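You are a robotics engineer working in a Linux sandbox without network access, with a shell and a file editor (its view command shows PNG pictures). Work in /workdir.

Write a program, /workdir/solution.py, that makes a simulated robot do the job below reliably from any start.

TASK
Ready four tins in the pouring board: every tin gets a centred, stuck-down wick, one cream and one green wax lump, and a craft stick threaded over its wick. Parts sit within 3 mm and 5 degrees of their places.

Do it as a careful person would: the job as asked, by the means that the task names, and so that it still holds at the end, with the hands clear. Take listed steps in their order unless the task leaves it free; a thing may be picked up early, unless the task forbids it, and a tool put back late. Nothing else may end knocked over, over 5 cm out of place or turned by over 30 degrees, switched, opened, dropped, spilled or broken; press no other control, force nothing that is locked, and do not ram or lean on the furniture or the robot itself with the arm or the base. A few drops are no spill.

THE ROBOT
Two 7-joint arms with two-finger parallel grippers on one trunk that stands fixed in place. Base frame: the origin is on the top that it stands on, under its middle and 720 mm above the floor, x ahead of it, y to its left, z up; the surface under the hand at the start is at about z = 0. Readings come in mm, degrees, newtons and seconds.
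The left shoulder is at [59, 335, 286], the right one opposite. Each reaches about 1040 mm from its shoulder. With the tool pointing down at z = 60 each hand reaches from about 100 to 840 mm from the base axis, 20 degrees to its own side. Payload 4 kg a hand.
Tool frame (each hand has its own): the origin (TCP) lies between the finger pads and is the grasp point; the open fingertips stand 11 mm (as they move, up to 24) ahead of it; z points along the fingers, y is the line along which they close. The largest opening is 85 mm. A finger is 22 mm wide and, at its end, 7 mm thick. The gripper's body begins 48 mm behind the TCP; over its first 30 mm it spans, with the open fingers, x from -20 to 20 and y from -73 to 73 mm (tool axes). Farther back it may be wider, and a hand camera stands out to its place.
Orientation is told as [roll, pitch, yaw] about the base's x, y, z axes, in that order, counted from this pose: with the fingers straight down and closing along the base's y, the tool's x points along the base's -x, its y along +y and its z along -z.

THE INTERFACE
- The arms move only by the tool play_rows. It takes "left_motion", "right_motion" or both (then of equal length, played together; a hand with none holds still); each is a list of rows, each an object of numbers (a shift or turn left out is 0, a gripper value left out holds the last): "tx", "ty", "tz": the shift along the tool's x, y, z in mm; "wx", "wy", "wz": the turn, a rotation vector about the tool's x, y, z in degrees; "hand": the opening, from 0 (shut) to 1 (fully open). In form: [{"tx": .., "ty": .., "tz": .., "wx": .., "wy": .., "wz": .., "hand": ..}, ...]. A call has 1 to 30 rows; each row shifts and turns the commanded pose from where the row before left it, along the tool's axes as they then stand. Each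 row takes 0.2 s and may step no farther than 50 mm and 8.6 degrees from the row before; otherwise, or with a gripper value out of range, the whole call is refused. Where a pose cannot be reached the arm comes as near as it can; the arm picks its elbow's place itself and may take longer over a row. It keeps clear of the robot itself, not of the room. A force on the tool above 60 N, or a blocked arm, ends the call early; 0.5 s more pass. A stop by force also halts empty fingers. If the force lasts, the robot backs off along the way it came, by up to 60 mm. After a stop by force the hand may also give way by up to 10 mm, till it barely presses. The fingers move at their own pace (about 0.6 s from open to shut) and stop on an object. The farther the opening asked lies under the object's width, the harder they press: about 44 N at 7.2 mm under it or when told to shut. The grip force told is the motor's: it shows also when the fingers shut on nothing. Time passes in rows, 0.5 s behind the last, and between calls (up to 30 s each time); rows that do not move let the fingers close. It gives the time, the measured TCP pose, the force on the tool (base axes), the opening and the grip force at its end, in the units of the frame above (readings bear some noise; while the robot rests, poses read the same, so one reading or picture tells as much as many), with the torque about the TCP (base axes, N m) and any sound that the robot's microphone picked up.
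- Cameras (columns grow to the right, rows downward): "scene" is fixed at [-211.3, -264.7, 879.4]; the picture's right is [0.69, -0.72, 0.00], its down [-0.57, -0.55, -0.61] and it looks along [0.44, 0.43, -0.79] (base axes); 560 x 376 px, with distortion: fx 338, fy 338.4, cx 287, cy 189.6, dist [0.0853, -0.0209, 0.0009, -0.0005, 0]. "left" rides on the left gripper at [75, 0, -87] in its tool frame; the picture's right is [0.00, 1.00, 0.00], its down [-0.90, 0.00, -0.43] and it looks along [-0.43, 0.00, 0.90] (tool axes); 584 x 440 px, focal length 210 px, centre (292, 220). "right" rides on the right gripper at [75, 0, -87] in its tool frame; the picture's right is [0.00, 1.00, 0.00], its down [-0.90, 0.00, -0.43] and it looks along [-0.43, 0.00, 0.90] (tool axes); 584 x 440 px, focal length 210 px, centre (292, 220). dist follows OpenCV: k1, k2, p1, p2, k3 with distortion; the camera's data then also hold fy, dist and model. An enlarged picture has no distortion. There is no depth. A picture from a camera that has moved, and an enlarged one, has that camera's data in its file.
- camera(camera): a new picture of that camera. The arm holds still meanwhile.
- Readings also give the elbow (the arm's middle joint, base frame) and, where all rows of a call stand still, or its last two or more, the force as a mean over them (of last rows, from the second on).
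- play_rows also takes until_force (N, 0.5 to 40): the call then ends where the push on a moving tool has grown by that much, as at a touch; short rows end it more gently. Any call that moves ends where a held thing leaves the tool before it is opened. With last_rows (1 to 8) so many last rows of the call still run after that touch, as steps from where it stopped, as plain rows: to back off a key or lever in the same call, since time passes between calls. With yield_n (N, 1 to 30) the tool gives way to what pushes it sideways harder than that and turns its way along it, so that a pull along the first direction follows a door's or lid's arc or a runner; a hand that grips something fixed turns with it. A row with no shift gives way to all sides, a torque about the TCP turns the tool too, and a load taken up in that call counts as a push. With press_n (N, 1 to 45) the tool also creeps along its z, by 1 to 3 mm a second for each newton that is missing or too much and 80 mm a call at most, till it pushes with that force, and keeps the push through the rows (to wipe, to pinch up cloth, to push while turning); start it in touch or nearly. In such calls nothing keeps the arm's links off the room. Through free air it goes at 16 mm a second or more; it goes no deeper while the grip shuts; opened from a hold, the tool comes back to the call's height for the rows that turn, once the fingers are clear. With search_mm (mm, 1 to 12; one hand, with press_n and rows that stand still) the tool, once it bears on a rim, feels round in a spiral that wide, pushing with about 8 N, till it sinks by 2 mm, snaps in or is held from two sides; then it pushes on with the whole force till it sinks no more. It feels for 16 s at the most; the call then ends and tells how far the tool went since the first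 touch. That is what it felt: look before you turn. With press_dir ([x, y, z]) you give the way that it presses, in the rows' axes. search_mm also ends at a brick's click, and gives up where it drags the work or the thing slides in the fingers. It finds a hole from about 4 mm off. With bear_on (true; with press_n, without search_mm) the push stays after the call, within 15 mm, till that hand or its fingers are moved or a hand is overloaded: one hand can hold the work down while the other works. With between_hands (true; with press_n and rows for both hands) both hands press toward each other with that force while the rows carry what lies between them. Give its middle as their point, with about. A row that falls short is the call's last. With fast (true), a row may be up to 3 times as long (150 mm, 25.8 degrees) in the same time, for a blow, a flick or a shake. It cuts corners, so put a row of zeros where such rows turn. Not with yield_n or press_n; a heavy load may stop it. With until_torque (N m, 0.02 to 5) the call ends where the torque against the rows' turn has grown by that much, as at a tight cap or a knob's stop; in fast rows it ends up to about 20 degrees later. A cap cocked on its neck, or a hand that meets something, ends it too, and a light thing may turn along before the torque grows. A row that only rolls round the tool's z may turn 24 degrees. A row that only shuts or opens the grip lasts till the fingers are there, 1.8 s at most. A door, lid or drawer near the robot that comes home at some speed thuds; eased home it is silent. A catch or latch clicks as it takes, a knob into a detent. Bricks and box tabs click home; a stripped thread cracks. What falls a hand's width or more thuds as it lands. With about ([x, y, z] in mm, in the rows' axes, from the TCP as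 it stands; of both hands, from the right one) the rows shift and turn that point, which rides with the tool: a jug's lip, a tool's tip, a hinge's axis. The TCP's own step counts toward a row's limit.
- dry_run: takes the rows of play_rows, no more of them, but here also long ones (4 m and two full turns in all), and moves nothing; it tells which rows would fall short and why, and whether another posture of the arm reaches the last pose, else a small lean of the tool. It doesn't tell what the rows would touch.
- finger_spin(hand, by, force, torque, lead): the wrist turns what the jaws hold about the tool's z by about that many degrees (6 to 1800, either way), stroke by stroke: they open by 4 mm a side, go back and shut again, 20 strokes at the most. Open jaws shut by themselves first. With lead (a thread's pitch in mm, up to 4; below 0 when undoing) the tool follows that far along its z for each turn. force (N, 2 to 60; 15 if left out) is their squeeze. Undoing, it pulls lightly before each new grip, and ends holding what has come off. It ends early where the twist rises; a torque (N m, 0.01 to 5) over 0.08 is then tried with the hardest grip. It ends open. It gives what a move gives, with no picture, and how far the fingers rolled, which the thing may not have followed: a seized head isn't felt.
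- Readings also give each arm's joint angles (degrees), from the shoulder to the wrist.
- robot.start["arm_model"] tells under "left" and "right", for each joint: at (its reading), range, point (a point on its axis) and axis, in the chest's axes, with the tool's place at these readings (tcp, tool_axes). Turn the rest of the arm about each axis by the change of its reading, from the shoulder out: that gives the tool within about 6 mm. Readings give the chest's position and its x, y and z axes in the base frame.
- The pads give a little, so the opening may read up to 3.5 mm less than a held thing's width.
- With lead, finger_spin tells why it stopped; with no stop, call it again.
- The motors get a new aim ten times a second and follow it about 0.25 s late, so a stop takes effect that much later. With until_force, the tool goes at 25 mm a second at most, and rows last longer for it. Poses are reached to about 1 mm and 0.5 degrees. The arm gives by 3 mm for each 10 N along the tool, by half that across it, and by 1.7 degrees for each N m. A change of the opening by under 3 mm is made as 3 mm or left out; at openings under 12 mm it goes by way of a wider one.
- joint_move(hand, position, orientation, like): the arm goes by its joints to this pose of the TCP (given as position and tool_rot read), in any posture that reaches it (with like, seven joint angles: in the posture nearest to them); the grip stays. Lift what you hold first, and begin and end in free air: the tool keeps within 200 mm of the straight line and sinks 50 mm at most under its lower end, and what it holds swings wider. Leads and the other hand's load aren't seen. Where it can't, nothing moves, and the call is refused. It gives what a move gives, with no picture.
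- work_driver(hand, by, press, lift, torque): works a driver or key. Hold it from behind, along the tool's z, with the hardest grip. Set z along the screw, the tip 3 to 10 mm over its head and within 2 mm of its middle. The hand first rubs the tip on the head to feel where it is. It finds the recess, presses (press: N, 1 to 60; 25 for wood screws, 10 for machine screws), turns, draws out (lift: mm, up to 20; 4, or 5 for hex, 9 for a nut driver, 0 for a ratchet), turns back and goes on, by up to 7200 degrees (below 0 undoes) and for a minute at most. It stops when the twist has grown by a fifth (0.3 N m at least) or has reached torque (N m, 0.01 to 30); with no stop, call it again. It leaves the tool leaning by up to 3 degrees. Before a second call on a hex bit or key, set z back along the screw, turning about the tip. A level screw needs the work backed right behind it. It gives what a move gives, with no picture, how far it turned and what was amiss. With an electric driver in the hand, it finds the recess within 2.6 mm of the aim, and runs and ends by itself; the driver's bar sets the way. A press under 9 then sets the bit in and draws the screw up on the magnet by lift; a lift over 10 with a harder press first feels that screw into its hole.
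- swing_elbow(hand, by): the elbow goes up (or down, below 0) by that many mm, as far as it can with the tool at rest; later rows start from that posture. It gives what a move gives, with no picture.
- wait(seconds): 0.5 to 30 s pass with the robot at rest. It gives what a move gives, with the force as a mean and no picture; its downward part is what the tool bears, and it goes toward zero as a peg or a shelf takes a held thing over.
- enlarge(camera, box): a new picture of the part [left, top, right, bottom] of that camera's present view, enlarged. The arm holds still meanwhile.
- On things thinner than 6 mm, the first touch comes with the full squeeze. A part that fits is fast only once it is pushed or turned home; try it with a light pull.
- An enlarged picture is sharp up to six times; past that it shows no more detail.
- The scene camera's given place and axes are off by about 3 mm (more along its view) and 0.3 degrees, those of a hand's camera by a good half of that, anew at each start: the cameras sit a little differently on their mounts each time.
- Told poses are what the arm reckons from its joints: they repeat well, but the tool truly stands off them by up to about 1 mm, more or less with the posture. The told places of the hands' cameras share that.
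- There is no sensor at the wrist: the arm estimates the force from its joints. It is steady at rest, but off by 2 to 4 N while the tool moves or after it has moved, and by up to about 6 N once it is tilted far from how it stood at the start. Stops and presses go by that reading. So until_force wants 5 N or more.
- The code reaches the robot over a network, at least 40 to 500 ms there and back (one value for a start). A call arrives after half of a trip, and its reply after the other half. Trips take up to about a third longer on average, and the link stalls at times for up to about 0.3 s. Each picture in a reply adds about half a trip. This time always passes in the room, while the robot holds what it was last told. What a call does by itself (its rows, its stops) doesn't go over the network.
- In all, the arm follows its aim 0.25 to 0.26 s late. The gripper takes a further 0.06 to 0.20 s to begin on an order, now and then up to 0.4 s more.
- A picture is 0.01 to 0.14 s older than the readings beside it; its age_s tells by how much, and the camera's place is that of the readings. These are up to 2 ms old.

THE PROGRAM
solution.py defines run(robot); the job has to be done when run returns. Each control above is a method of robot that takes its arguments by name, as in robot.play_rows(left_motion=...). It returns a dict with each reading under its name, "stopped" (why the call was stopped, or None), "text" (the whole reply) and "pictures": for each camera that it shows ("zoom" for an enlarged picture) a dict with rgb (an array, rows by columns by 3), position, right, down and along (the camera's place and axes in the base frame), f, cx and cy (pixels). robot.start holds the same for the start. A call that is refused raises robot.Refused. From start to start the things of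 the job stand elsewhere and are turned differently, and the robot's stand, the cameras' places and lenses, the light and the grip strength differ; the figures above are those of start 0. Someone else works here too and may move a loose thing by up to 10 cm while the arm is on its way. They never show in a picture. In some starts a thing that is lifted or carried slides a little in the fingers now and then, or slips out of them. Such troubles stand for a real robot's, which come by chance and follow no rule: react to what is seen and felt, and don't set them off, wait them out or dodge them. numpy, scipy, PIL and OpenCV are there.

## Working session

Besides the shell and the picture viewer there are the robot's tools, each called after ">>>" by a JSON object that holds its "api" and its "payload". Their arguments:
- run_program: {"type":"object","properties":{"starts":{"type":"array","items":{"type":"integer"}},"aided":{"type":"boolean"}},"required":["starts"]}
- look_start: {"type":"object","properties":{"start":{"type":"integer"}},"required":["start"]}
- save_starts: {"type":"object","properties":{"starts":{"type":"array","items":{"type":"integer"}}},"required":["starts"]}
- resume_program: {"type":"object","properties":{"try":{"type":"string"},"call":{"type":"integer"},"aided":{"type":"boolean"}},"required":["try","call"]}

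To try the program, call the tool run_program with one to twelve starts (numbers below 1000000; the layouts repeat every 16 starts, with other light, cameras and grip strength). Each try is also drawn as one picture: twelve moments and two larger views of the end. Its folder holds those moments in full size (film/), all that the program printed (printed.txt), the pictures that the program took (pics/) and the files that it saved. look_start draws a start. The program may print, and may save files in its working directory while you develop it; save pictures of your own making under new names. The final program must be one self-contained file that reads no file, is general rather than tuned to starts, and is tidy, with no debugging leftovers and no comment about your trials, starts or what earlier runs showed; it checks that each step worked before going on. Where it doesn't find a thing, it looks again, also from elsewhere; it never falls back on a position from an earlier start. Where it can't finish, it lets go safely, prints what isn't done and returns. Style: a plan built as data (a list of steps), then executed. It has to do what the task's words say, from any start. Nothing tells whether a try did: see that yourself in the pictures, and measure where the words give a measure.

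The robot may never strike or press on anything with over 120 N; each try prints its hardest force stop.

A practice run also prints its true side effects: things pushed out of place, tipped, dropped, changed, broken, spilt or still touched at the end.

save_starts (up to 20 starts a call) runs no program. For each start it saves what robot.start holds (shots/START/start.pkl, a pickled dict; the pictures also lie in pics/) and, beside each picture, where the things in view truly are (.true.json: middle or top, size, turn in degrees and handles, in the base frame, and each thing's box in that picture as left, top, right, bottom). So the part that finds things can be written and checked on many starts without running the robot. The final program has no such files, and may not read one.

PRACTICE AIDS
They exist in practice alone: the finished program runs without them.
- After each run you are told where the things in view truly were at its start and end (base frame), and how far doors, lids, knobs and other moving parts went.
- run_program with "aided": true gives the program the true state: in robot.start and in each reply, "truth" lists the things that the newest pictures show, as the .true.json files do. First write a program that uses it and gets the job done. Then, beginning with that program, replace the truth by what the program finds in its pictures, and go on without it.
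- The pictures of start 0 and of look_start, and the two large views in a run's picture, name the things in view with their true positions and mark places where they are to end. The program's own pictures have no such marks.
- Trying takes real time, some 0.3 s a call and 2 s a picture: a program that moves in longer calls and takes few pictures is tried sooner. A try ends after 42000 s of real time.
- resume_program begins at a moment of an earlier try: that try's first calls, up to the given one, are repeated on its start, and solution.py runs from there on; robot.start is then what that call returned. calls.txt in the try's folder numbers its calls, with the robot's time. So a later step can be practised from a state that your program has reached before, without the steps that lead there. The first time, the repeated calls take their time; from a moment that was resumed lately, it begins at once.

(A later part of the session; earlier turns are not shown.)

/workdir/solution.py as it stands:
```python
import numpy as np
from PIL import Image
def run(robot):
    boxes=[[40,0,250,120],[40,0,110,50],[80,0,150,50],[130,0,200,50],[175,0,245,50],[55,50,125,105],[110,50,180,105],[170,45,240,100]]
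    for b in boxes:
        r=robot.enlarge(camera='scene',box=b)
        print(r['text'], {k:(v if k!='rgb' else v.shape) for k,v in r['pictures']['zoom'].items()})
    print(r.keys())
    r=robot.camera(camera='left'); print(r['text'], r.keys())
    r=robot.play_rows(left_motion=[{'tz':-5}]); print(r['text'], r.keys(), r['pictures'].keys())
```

>>> {"api": "run_program", "payload": {"starts": [1], "aided": true}}

```text
start 1: the program ran to its end; ended at 2 s after 10 calls; force stops 0; side effects: none; picture: runs/002_start1/film.png
truly, at the start (base frame, mm): pouring board middle [393.0, 220.0, 9.0], turned -30.0 degrees; small gold tin middle [798.0, 403.0, 20.0], turned -14.0 degrees; sticky-footed wick middle [205.0, 208.0, 37.0], turned -72.0 degrees; soy wax lump middle [423.0, 455.0, 9.0], turned -88.0 degrees; green wax lump middle [600.0, 423.0, 9.0], turned -163.0 degrees; drilled craft stick middle [324.0, 70.0, 15.0], turned -129.0 degrees; small gold tin middle [612.0, 534.0, 20.0], turned -9.0 degrees; soy wax lump middle [587.0, 687.0, 9.0], turned -123.0 degrees; green wax lump middle [713.0, 527.0, 15.0], turned 174.0 degrees; drilled craft stick middle [294.0, 32.0, 15.0], turned -129.0 degrees; small gold tin middle [616.0, 307.0, 20.0], turned -87.0 degrees; sticky-footed wick middle [118.0, 179.0, 37.0], turned -72.0 degrees; soy wax lump middle [493.0, 536.0, 9.0], turned -170.0 degrees; green wax lump middle [766.0, 514.0, 15.0], turned -26.0 degrees; drilled craft stick middle [263.0, -5.0, 15.0], turned -129.0 degrees; small gold tin middle [504.0, 354.0, 20.0], turned -48.0 degrees
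truly, at the end (base frame, mm): pouring board middle [393.0, 220.0, 9.0], turned -30.0 degrees; small gold tin middle [798.0, 403.0, 20.0], turned -14.0 degrees; sticky-footed wick middle [205.0, 208.0, 37.0], turned -72.0 degrees; soy wax lump middle [423.0, 455.0, 9.0], turned -88.0 degrees; green wax lump middle [600.0, 423.0, 9.0], turned -163.0 degrees; drilled craft stick middle [324.0, 70.0, 15.0], turned -129.0 degrees; small gold tin middle [612.0, 534.0, 20.0], turned -9.0 degrees; soy wax lump middle [587.0, 687.0, 9.0], turned -123.0 degrees; green wax lump middle [713.0, 527.0, 15.0], turned 174.0 degrees; drilled craft stick middle [294.0, 32.0, 15.0], turned -129.0 degrees; small gold tin middle [616.0, 307.0, 20.0], turned -87.0 degrees; sticky-footed wick middle [118.0, 179.0, 37.0], turned -72.0 degrees; soy wax lump middle [493.0, 536.0, 9.0], turned -170.0 degrees; green wax lump middle [766.0, 514.0, 15.0], turned -26.0 degrees; drilled craft stick middle [263.0, -5.0, 15.0], turned -129.0 degrees; small gold tin middle [504.0, 354.0, 20.0], turned -48.0 degrees
325.2,  557.4, 1197.7]), 'right': array([-0.7763, -0.6303,  0.    ]), 'down': array([-0.6197,  0.7632, -0.1832]), 'along': array([ 0.1155, -0.1422, -0.9831]), 'f': 3542.6, 'cx': 861.7, 'cy': 1430.4, 'age_s': 0.047, 'rgb': (375, 560, 3)}
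6.89 times; it has an f, cx and cy of its own {'position': array([ 325.2,  557.4, 1197.7]), 'right': array([-0.7763, -0.6303,  0.    ]), 'down': array([-0.6197,  0.7632, -0.1832]), 'along': array([ 0.1155, -0.1422, -0.9831]), 'f': 3190.5, 'cx': 1610.7, 'cy': 945.7, 'age_s': 0.045, 'rgb': (375, 560, 3)}
6.89 times; it has an f, cx and cy of its own {'position': array([ 325.2,  557.4, 1197.7]), 'right': array([-0.7763, -0.6303,  0.    ]), 'down': array([-0.6197,  0.7632, -0.1832]), 'along': array([ 0.1155, -0.1422, -0.9831]), 'f': 3190.5, 'cx': 1245.4, 'cy': 950.1, 'age_s': 0.052, 'rgb': (375, 560, 3)}
6.90 times; it has an f, cx and cy of its own {'position': array([ 325.2,  557.4, 1197.7]), 'right': array([-0.7763, -0.6303,  0.    ]), 'down': array([-0.6197,  0.7632, -0.1832]), 'along': array([ 0.1155, -0.1422, -0.9831]), 'f': 3195.1, 'cx': 840.9, 'cy': 988.2, 'age_s': 0.049, 'rgb': (375, 560, 3)}
dict_keys(['stopped', 'text', '6.90 times; it has an f, cx and cy of its own', 'truth', 'pictures'])
taken dict_keys(['stopped', 'text', 'taken', 'truth', 'pictures'])
time: 2.0
left_position: [406.7, 421.3, 346.0]
left_tool_rot: [-0.1, -0.1, 0.0]
left_contact_force: [0.8, 1.2, -1.6]
left_torque: [-0.21, 0.14, 0.03]
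left_opening: 85.3
left_finger_force: 0.2
left_joint angles: [22.5, 7.1, 43.2, 93.5, -5.0, 81.4, -158.7]
left_elbow: [114.1, 315.1, 703.0]
right_position: [376.8, 1.4, 248.4]
right_tool_rot: [0.1, -0.1, -0.1]
right_contact_force: [0.0, 0.1, -0.1]
right_torque: [-0.01, 0.0, 0.0]
right_opening: 85.3
right_finger_force: 0.1
right_joint angles: [46.3, 23.1, 0.4, 88.3, -0.2, 68.4, 134.0]
right_elbow: [178.0, -214.1, 672.8]
left joints allow a turn about the tool's z of: [340.0, -20.0]
chest position: [-0.0, 0.2, 285.8]
chest axes: [[1.0, 0.0, 0.0], [0.0, 1.0, 0.0], [0.0, 0.0, 1.0]] dict_keys(['stopped', 'text', 'time', 'left_position', 'left_tool_rot', 'left_contact_force', 'left_torque', 'left_opening', 'left_finger_force', 'left_joint angles', 'left_elbow', 'right_position', 'right_tool_rot', 'right_contact_force', 'right_torque', 'right_opening', 'right_finger_force', 'right_joint angles', 'right_elbow', "left joints allow a turn about the tool's z of", 'chest position', 'chest axes', 'truth', 'pictures']) dict_keys([])
```

>>> {"api": "look_start", "payload": {"start": 12}}

```text
time: 0.0
left_position: [454.5, 297.9, 302.2]
left_tool_rot: [0.0, -0.1, 0.0]
left_contact_force: [0.0, 0.0, 0.0]
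left_torque: [0.0, 0.0, 0.0]
left_opening: 85.1
left_finger_force: 0.1
left_joint angles: [-45.3, 38.4, -88.1, 91.3, 38.4, 87.8, 135.9]
left_elbow: [232.1, 519.9, 620.0]
right_position: [367.2, -82.7, 343.7]
right_tool_rot: [0.0, -0.1, 0.0]
right_contact_force: [0.0, 0.0, 0.0]
right_torque: [0.0, 0.0, 0.0]
right_opening: 85.1
right_finger_force: 0.0
right_joint angles: [26.9, 12.1, -15.0, 86.5, 3.2, 81.8, 138.0]
right_elbow: [139.8, -296.1, 698.0]
chest position: [0.0, -0.1, 285.7]
chest axes: [[1.0, 0.0, 0.0], [0.0, 1.0, 0.0], [0.0, 0.0, 1.0]]
pictures: runs/003_start12/pics/000_scene.png, runs/003_start12/pics/000_right.png, runs/003_start12/pics/000_left.png
```

```bash
cd /workdir; ls -R runs/002_start1; cat runs/002_start1/calls.txt; cat > montage.py <<'E'
import sys
from PIL import Image, ImageDraw
def montage(files,out,cols=3,scale=1,label=True):
    ims=[Image.open(f).convert('RGB') for f in files]
    w=int(max(i.width for i in ims)*scale);h=int(max(i.height for i in ims)*scale)
    W=Image.new('RGB',(w*cols,h*((len(ims)+cols-1)//cols)))
    for k,i in enumerate(ims):
        i=i.resize((int(i.width*scale),int(i.height*scale)),Image.LANCZOS)
        if label: ImageDraw.Draw(i).text((3,3),'/'.join(files[k].split('/')[-3:]),fill=(255,0,255))
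        W.paste(i,(w*(k%cols),h*(k//cols)))
    W.save(out)
if __name__=='__main__':
    montage(sys.argv[4:],sys.argv[1],int(sys.argv[2]),float(sys.argv[3]))
E
python3 montage.py pics/m.png 3 1 runs/002_start1/pics/*zoom*.png
```

```text
runs/002_start1:
calls.txt
film
film.png
pics
printed.txt
solution.py

runs/002_start1/film:
00_0s.png
01_0s.png
02_0s.png
03_0s.png
04_0s.png
05_0s.png
06_2s.png
07_2s.png
08_2s.png
09_2s.png
10_2s.png
11_2s.png

runs/002_start1/pics:
000_left.json
000_left.png
000_right.json
000_right.png
000_scene.json
000_scene.png
001_zoom.json
001_zoom.png
002_zoom.json
002_zoom.png
003_zoom.json
003_zoom.png
004_zoom.json
004_zoom.png
005_zoom.json
005_zoom.png
006_zoom.json
006_zoom.png
007_zoom.json
007_zoom.png
008_zoom.json
008_zoom.png
009_left.json
009_left.png
1 0.1 s enlarge
2 0.2 s enlarge
3 0.4 s enlarge
4 0.5 s enlarge
5 0.6 s enlarge
6 0.8 s enlarge
7 0.9 s enlarge
8 1.0 s enlarge
9 1.2 s camera
10 2.0 s play_rows
```

View /workdir/pics/m.png

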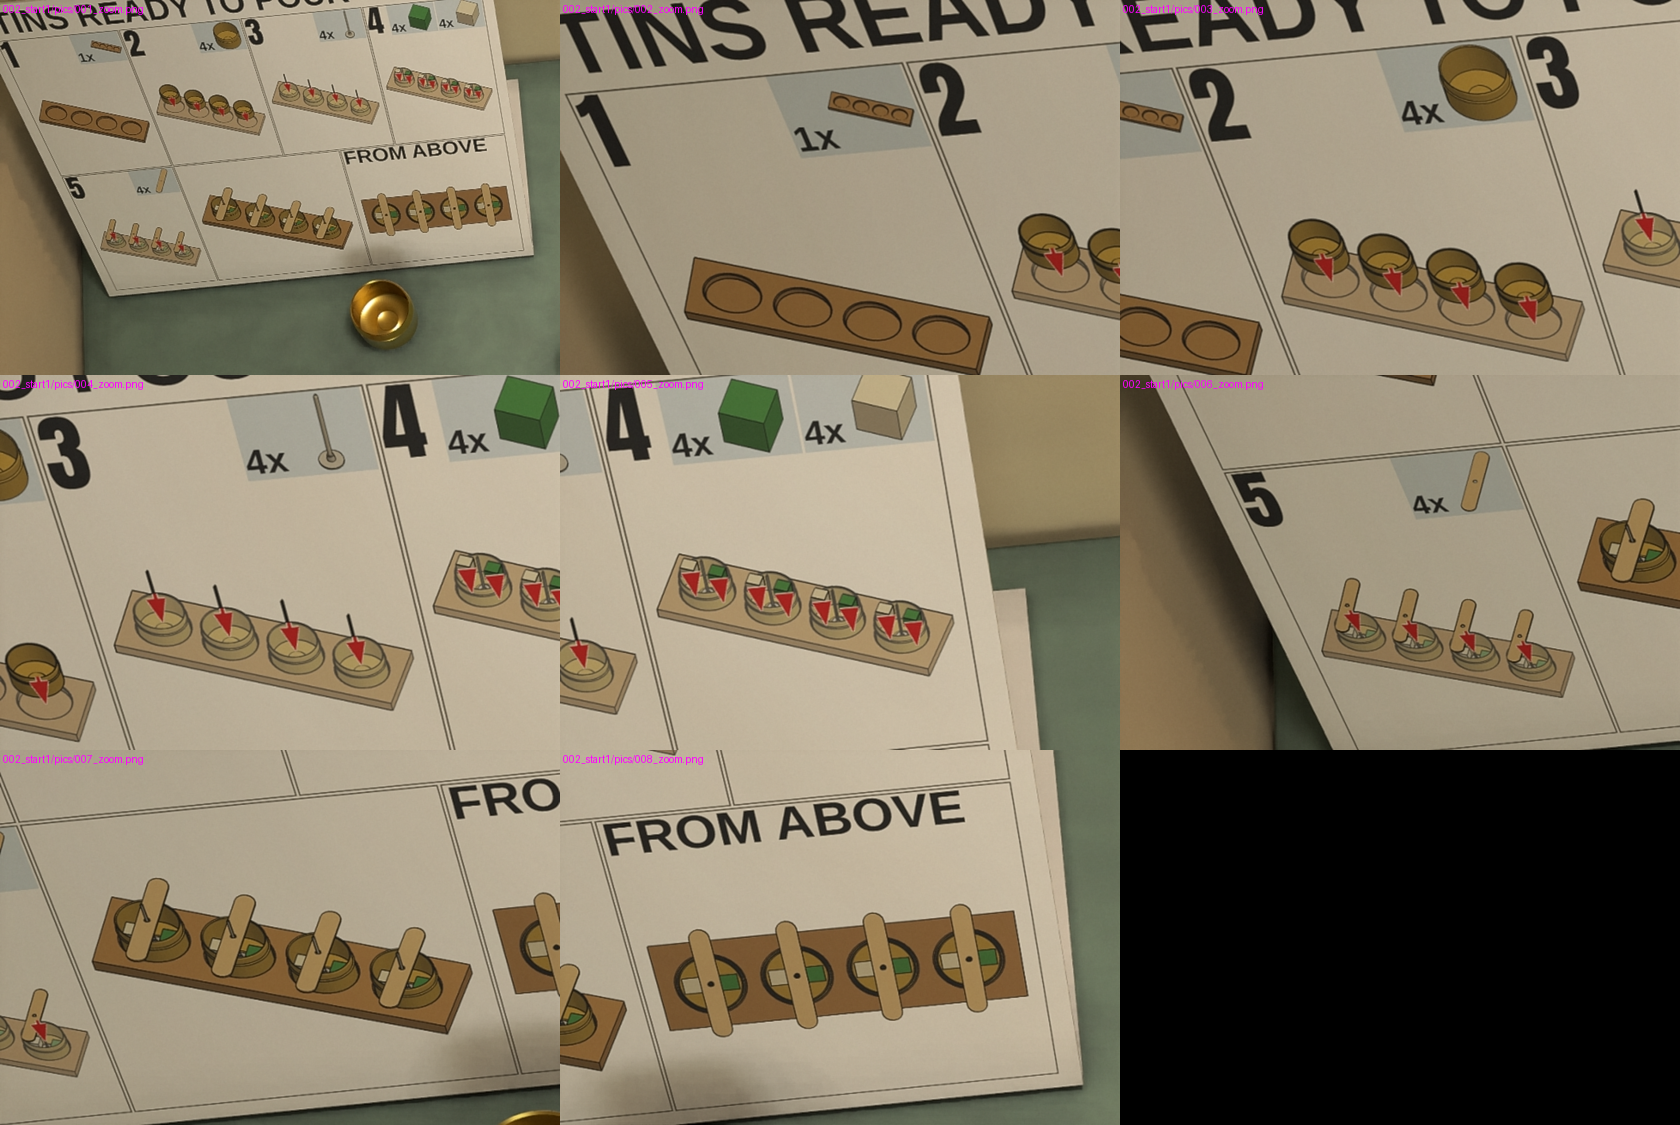

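View /workdir/runs/003_start12/pics/000_scene.png

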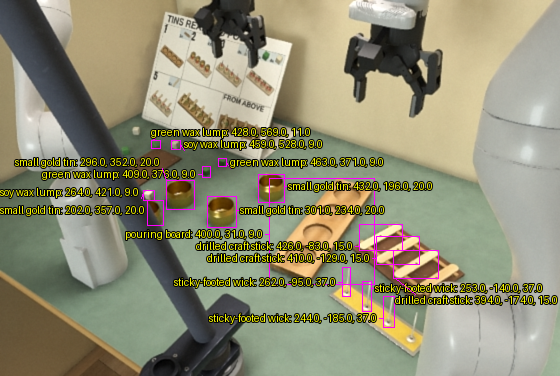

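View /workdir/runs/002_start1/film.png

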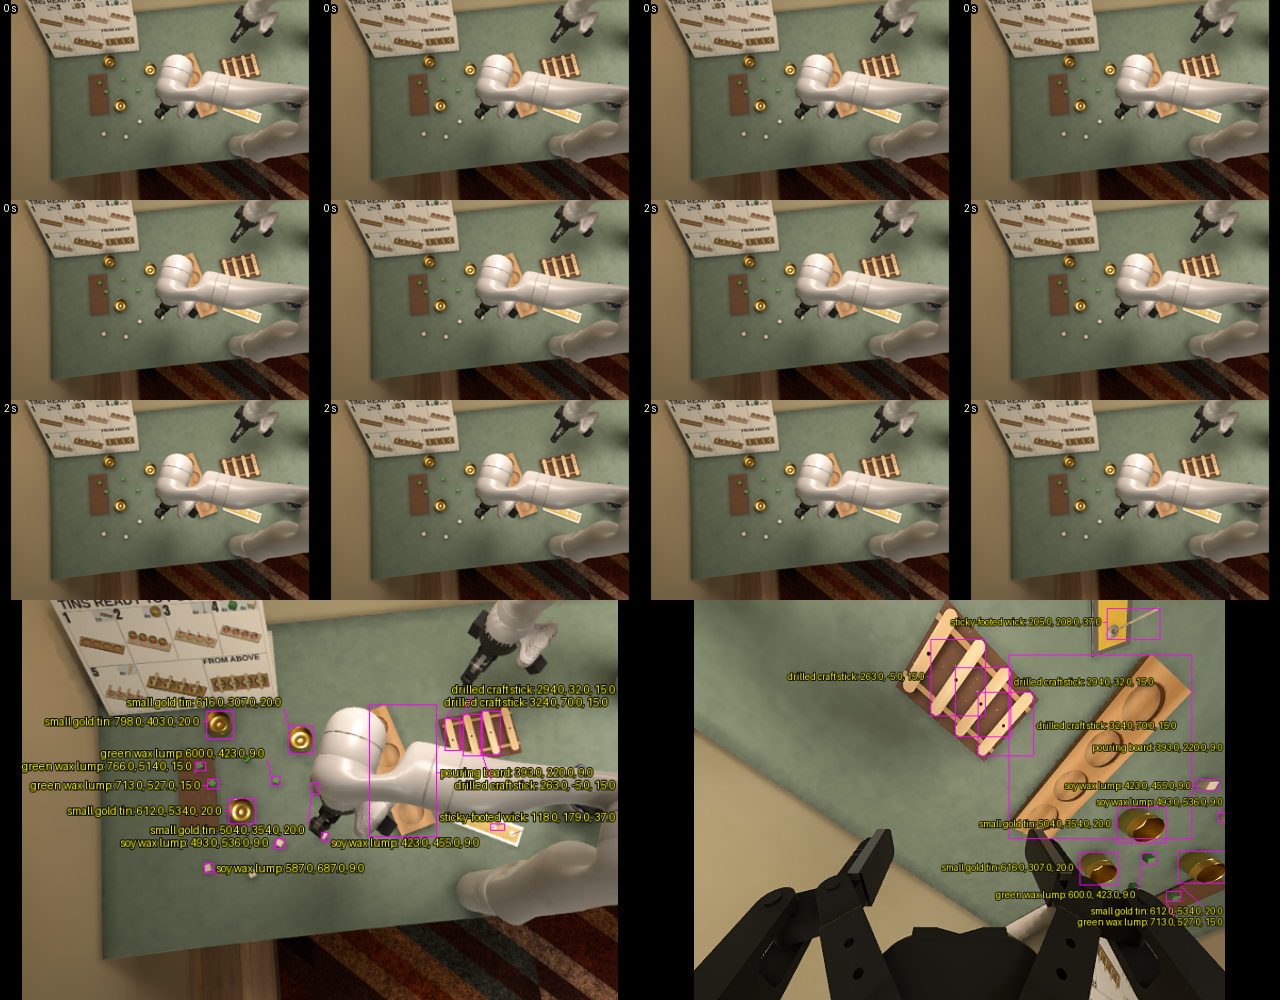

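```bash
cd /workdir; mkdir -p dev; cat > dev/lib0.py <<'E'
import numpy as np, cv2, pickle, time
from scipy.spatial.transform import Rotation as Rot
DOWN=np.diag([-1.,1.,-1.])
def rot(axis,deg): return Rot.from_rotvec(np.asarray(axis,float)*np.radians(deg)).as_matrix()
def rz(d): return rot([0,0,1],d)
def down(yaw=0,pitch=0,roll=0): return rz(yaw)@rot([0,1,0],pitch)@rot([1,0,0],roll)@DOWN
def rpy2R(a): return Rot.from_euler('xyz',a,degrees=True).as_matrix()@DOWN
def R2rpy(R): return Rot.from_matrix(R@DOWN).as_euler('xyz',degrees=True)
class Kin:
    def __init__(s,m,chest):
        s.at=np.array(m['at']);s.rng=np.array(m['range']);s.pt=np.array(m['point'])+chest
        s.ax=np.array(m['axis']);s.ax/=np.linalg.norm(s.ax,axis=1)[:,None]
        s.tcp=np.array(m['tcp'])+chest;s.R=Rot.from_matrix(np.array(m['tool_axes']).T).as_matrix()
    def fk(s,q):
        Rs=Rot.from_rotvec(s.ax*np.radians(np.asarray(q)-s.at)[:,None]).as_matrix()
        R=np.eye(3);t=np.zeros(3);P=[];A=[]
        for i in range(7):
            P.append(R@s.pt[i]+t);A.append(R@s.ax[i])
            t=t+R@(s.pt[i]-Rs[i]@s.pt[i]);R=R@Rs[i]
        return R@s.tcp+t,R@s.R,np.array(P),np.array(A)
class X:
    def __init__(s,robot):
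        s.r=robot;s.st=robot.start;s.log=[]
    def pose(s,h): return np.array(s.st[h+'_position']),rpy2R(s.st[h+'_tool_rot'])
    def go(s,h,p,R=None,hand=None,step=40,**kw):
        p0,R0=s.pose(h);p=np.array(p,float)
        if R is None:R=R0
        w=Rot.from_matrix(R0.T@R).as_rotvec(degrees=True)
        n=int(max(1,np.ceil(np.linalg.norm(p-p0)/step),np.ceil(np.linalg.norm(w)/8)))
        rows=[];Rc=R0
        for i in range(n):
            t=Rc.T@(p-p0)/n
            r=dict(zip(['tx','ty','tz','wx','wy','wz'],map(float,[*t,*(w/n)])))
            if hand is not None:r['hand']=hand/85
            rows.append(r);Rc=Rc@Rot.from_rotvec(w/n,degrees=True).as_matrix()
        for i in range(0,n,30):
            s.st=s.r.play_rows(**{h+'_motion':rows[i:i+30]},**kw)
            if s.st['stopped']:break
        s.rep(h,p,R,'go')
    def rep(s,h,p,R,tag):
        p1,R1=s.pose(h)
        print(tag,h,np.round(p,1),'err',np.round(p1-p,1),np.round(Rot.from_matrix(R.T@R1).as_rotvec(degrees=True),1),'q',s.st[h+'_joint angles'],'F',s.st[h+'_contact_force'],'op',s.st[h+'_opening'],s.st[h+'_finger_force'],'t',s.st['time'],s.st['stopped'])
    def jm(s,h,p,R,like=None):
        kw={} if like is None else {'like':list(map(float,like))}
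        try:
            s.st=s.r.joint_move(hand=h,position=list(map(float,p)),orientation=list(map(float,R2rpy(R))),**kw)
            s.rep(h,np.array(p),R,'jm')
        except s.r.Refused as e: print('refused',e)
    def grip(s,h,mm):
        s.st=s.r.play_rows(**{h+'_motion':[{'hand':mm/85}]})
        print('grip',mm,s.st[h+'_opening'],s.st[h+'_finger_force'],s.st[h+'_position'],s.st[h+'_contact_force'],s.st['stopped'])
    def pic(s,c,tag=''):
        r=s.r.camera(camera=c);p=r['pictures'][c];s.log.append((tag,c,p,{k:v for k,v in s.st.items() if k!='pictures'},r.get('truth')));return p
    def zoom(s,c,u,v,k,tag=''):
        w,h=(560,376) if c=='scene' else (584,440)
        u=np.clip(u,w/2/k,w-w/2/k);v=np.clip(v,h/2/k,h-h/2/k)
        r=s.r.enlarge(camera=c,box=[float(u-w/2/k),float(v-h/2/k),float(u+w/2/k),float(v+h/2/k)]);p=r['pictures']['zoom']
        s.log.append((tag,c,p,{k:v for k,v in s.st.items() if k!='pictures'},r.get('truth')));return p
    def px(s,h,P):
        p,R=s.pose(h);d=R.T@(np.array(P,float)-p)-CAM
        z=d@ALONG;return 292+209.5*d[1]/z,220+209.5*(d@DN)/z
    def zoomat(s,h,P,k,tag=''): return s.zoom(h,*s.px(h,P),k,tag)
    def save(s): pickle.dump(s.log,open('log.pkl','wb'))
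CAM=np.array([75,0,-87.]);ALONG=np.array([-.4312,0,.9022]);DN=np.array([-.9022,0,-.4312])
def campose(target,yaw,elev,dist,off=0):
    """camera at dist from target, seen from direction yaw+180 at elevation elev; target along tool z (+off)"""
    R=down(yaw,-(90-elev)+off)
    d=np.array([np.cos(np.radians(elev))*np.cos(np.radians(yaw)),np.cos(np.radians(elev))*np.sin(np.radians(yaw)),-np.sin(np.radians(elev))])
    c=np.array(target)-d*dist
    return c-R@CAM,R
E
cat > dev/e1.py <<'E'
def run(robot):
    x=X(robot);L='left';Rr='right'
    t0=time.time()
    x.go(Rr,[400,-250,330],down(0))
    x.go(L,[400,450,400],down(0));x.pic(L,'over')
    tin=[461,376,20]
    x.go(L,*campose(tin,0,90,200));x.pic(L);x.zoomat(L,tin,5,'tin top')
    x.go(L,*campose(tin,0,55,200,10));x.zoomat(L,tin,5,'tin obl')
    lump=[501,192,9]
    x.go(L,[500,192,200],down(0))
    x.go(L,*campose(lump,0,70,170,20));x.zoomat(L,lump,6,'lump')
    x.zoomat(L,[450,311,9],6,'green')
    x.zoomat(L,tin,4,'tin side')
    b=[268,118,17]
    x.go(L,[400,150,200],down(-60))
    x.go(L,*campose(b,-60,90,250));x.pic(L);x.zoomat(L,b,2,'board');x.zoomat(L,b,5,'board')
    x.go(L,[400,450,300],down(0))
    s=[445,-186,15]
    x.go(Rr,*campose(s,-29,90,200));x.pic(Rr);x.zoomat(Rr,s,2.5,'sticks');x.zoomat(Rr,s,6,'sticks')
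    x.go(Rr,*campose(s,-29,55,170,30));x.zoomat(Rr,s,2.5,'sticks')
    w=[244,-159,37]
    x.go(Rr,[350,-160,200],down(5))
    x.go(Rr,*campose(w,5,80,200,10));x.pic(Rr);x.zoomat(Rr,w,3,'wicks');
    x.go(Rr,[330,-160,200],down(100));x.go(Rr,[330,-160,200],down(185))
    x.go(Rr,*campose(w,185,55,190,25));x.pic(Rr);x.zoomat(Rr,w,3,'wicks');x.zoomat(Rr,w,6,'wicks')
    x.go(Rr,[400,-160,250]);x.go(Rr,[400,-160,250],down(90))
    print(time.time()-t0)
    x.save()
E
cat dev/lib0.py dev/e1.py > solution.py
```

```text
(no output)
```

>>> {"api": "run_program", "payload": {"starts": [4], "aided": true}}

```text
start 4: the program ran to its end; ended at 48 s after 37 calls; force stops 0; side effects: none; picture: runs/004_start4/film.png
truly, at the start (base frame, mm): pouring board middle [268.0, 118.0, 9.0], turned 30.0 degrees; sticky-footed wick middle [240.0, -114.0, 37.0], turned 5.0 degrees; soy wax lump middle [501.0, 192.0, 9.0], turned 107.0 degrees; green wax lump middle [303.0, 642.0, 9.0], turned -104.0 degrees; drilled craft stick middle [469.0, -144.0, 15.0], turned -119.0 degrees; small gold tin middle [461.0, 376.0, 20.0], turned 91.0 degrees; sticky-footed wick middle [244.0, -159.0, 37.0], turned 5.0 degrees; soy wax lump middle [154.0, 672.0, 9.0], turned -15.0 degrees; green wax lump middle [458.0, 446.0, 9.0], turned -68.0 degrees; drilled craft stick middle [445.0, -186.0, 15.0], turned -119.0 degrees; small gold tin middle [271.0, 369.0, 20.0], turned 113.0 degrees; sticky-footed wick middle [247.0, -205.0, 37.0], turned 5.0 degrees; soy wax lump middle [376.0, 551.0, 15.0], turned -92.0 degrees; green wax lump middle [450.0, 311.0, 9.0], turned 58.0 degrees; drilled craft stick middle [422.0, -228.0, 15.0], turned -119.0 degrees; small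 gold tin middle [427.0, 622.0, 20.0], turned -131.0 degrees
truly, at the end (base frame, mm): pouring board middle [268.0, 118.0, 9.0], turned 30.0 degrees; sticky-footed wick middle [240.0, -114.0, 37.0], turned 5.0 degrees; soy wax lump middle [501.0, 192.0, 9.0], turned 107.0 degrees; drilled craft stick middle [469.0, -144.0, 15.0], turned -119.0 degrees; small gold tin middle [461.0, 376.0, 20.0], turned 91.0 degrees; sticky-footed wick middle [244.0, -159.0, 37.0], turned 5.0 degrees; soy wax lump middle [154.0, 672.0, 9.0], turned -15.0 degrees; green wax lump middle [458.0, 446.0, 9.0], turned -68.0 degrees; drilled craft stick middle [445.0, -186.0, 15.0], turned -119.0 degrees; small gold tin middle [271.0, 369.0, 20.0], turned 113.0 degrees; sticky-footed wick middle [247.0, -205.0, 37.0], turned 5.0 degrees; soy wax lump middle [376.0, 551.0, 15.0], turned -92.0 degrees; green wax lump middle [450.0, 311.0, 9.0], turned 58.0 degrees; drilled craft stick middle [422.0, -228.0, 15.0], turned -119.0 degrees; sticky-footed wick middle [251.0, -251.0, 37.0], turned 5.0 degrees; soy wax lump middle [339.0, 405.0, 9.0], turned 168.0 degrees
 -1.8] [0.  0.1 0. ] q [13.5, 35.6, 29.9, 95.8, -20.9, 54.4, -155.9] F [-0.1, 0.5, 0.3] op 85.1 0.1 t 7.3 None
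go left [451.  376.  136.7] err [-0.4 -0.5  0.9] [0.1 0.  0.2] q [-6.5, 15.0, 4.6, 135.7, -50.6, 7.4, -120.1] F [-0.7, -1.3, -0.2] op 85.1 0.0 t 10.3 None
go left [500. 192. 200.] err [ 0.6 -0.3  0.7] [0.  0.1 0. ] q [53.1, 35.0, 57.6, 94.0, -31.2, 68.7, -168.4] F [-0.2, 1.2, -0.6] op 85.1 0.2 t 13.4 None
go left [517.9 192.   81.7] err [ 0.4  0.2 -0.4] [ 0.2  0.1 -0. ] q [46.4, 46.0, 49.2, 99.0, -41.8, 55.2, -160.6] F [-0.9, -1.0, 0.3] op 85.1 0.2 t 15.2 None
go left [400. 150. 200.] err [-0.4 -0.5 -0.6] [-0.4 -0.3 -0. ] q [61.7, 20.3, 44.5, 108.8, -16.7, 57.0, -129.9] F [-0.5, -0.7, -0.2] op 85.1 0.0 t 19.2 None
go left [305.5  53.  180. ] err [-0.2 -0.9  0.2] [-0.1  0.5 -0.3] q [80.2, 20.5, 41.5, 112.2, -16.4, 53.8, -150.9] F [-0.5, 0.3, -0.3] op 85.1 0.2 t 20.8 None
go left [400. 450. 300.] err [ 1.7  0.2 -2.7] [0.4 0.  0. ] q [35.8, 15.1, 70.7, 100.5, -15.1, 75.1, -141.7] F [-0.3, -0.5, -0.1] op 85.1 0.0 t 26.1 None
go right [ 510.6 -222.4  128. ] err [-0.4 -0.7  0.7] [-0.2 -0.1  0.1] q [22.7, 32.2, 14.2, 98.9, -9.9, 49.9, 146.7] F [-0.2, 0.4, -0.7] op 85.1 0.0 t 28.9 None
go right [ 431.7 -178.6   74.1] err [-1.  -0.3 -0.1] [0. 0. 0.] q [36.9, 31.1, 16.3, 117.2, -8.8, 29.9, 135.5] F [-1.0, 0.5, -0.5] op 85.1 0.0 t 31.9 None
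go right [ 350. -160.  200.] err [ 1.4  0.7 -1. ] [0.3 0.3 0.2] q [35.2, 12.0, 5.9, 114.9, -1.3, 53.6, 156.1] F [-1.2, -0.6, 0.6] op 85.1 0.1 t 35.0 None
go right [ 284.1 -155.5  147. ] err [-0.4 -1.   0.4] [-0.2  0.  -0.3] q [42.2, 11.0, 5.6, 129.3, -1.9, 39.6, 150.0] F [-0.1, 0.4, 0.2] op 85.1 0.0 t 36.6 None
go right [ 330. -160.  200.] err [-0.1  0.5  0.5] [ 0.4 -0.3  0.3] q [-18.5, 64.0, -111.2, 116.8, 57.7, 95.0, 175.0] F [0.7, 1.2, 0.6] op 85.1 0.1 t 41.5 None
go right [ 330. -160.  200.] err [-1.6  0.4 -0.7] [ 0.3  0.1 69.7] q [-7.3, 80.7, -127.6, 117.2, 62.1, 117.4, 175.3] F [1.0, 0.2, 1.4] op 85.1 0.1 t 43.0 None
go right [ 263.9 -157.3  120. ] err [63.1 -1.8 79.6] [ 6.3  8.9 69. ] q [-7.0, 80.5, -127.6, 117.3, 62.0, 117.4, 175.4] F [-1.1, 1.1, -0.5] op 85.1 0.0 t 44.0 None
go right [ 400. -160.  250.] err [-71.8   1.3 -49.3] [-0.   0.   0.5] q [-7.1, 80.4, -127.5, 117.0, 62.0, 117.3, 175.2] F [-0.1, -0.1, 0.3] op 85.1 0.0 t 46.5 None
go right [ 400. -160.  250.] err [ 0.4 -0.7 -0.3] [ 0.   0.2 -0.3] q [-15.6, 69.1, -117.7, 100.9, 62.4, 111.3, 174.5] F [-0.5, 1.4, -0.2] op 85.1 0.0 t 48.2 None
44.91875624656677
```

```bash
cd /workdir; ls runs/004_start4 ; F=$(ls runs/004_start4/pics/*.png | grep -v 000_); echo $F | wc -w; python3 montage.py pics/m.png 3 1 $(echo $F | cut -d' ' -f1-9); python3 montage.py pics/m2.png 3 1 $(echo $F | cut -d' ' -f10-18)
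```

```text
calls.txt
film
film.png
log.pkl
pics
printed.txt
solution.py
19
```

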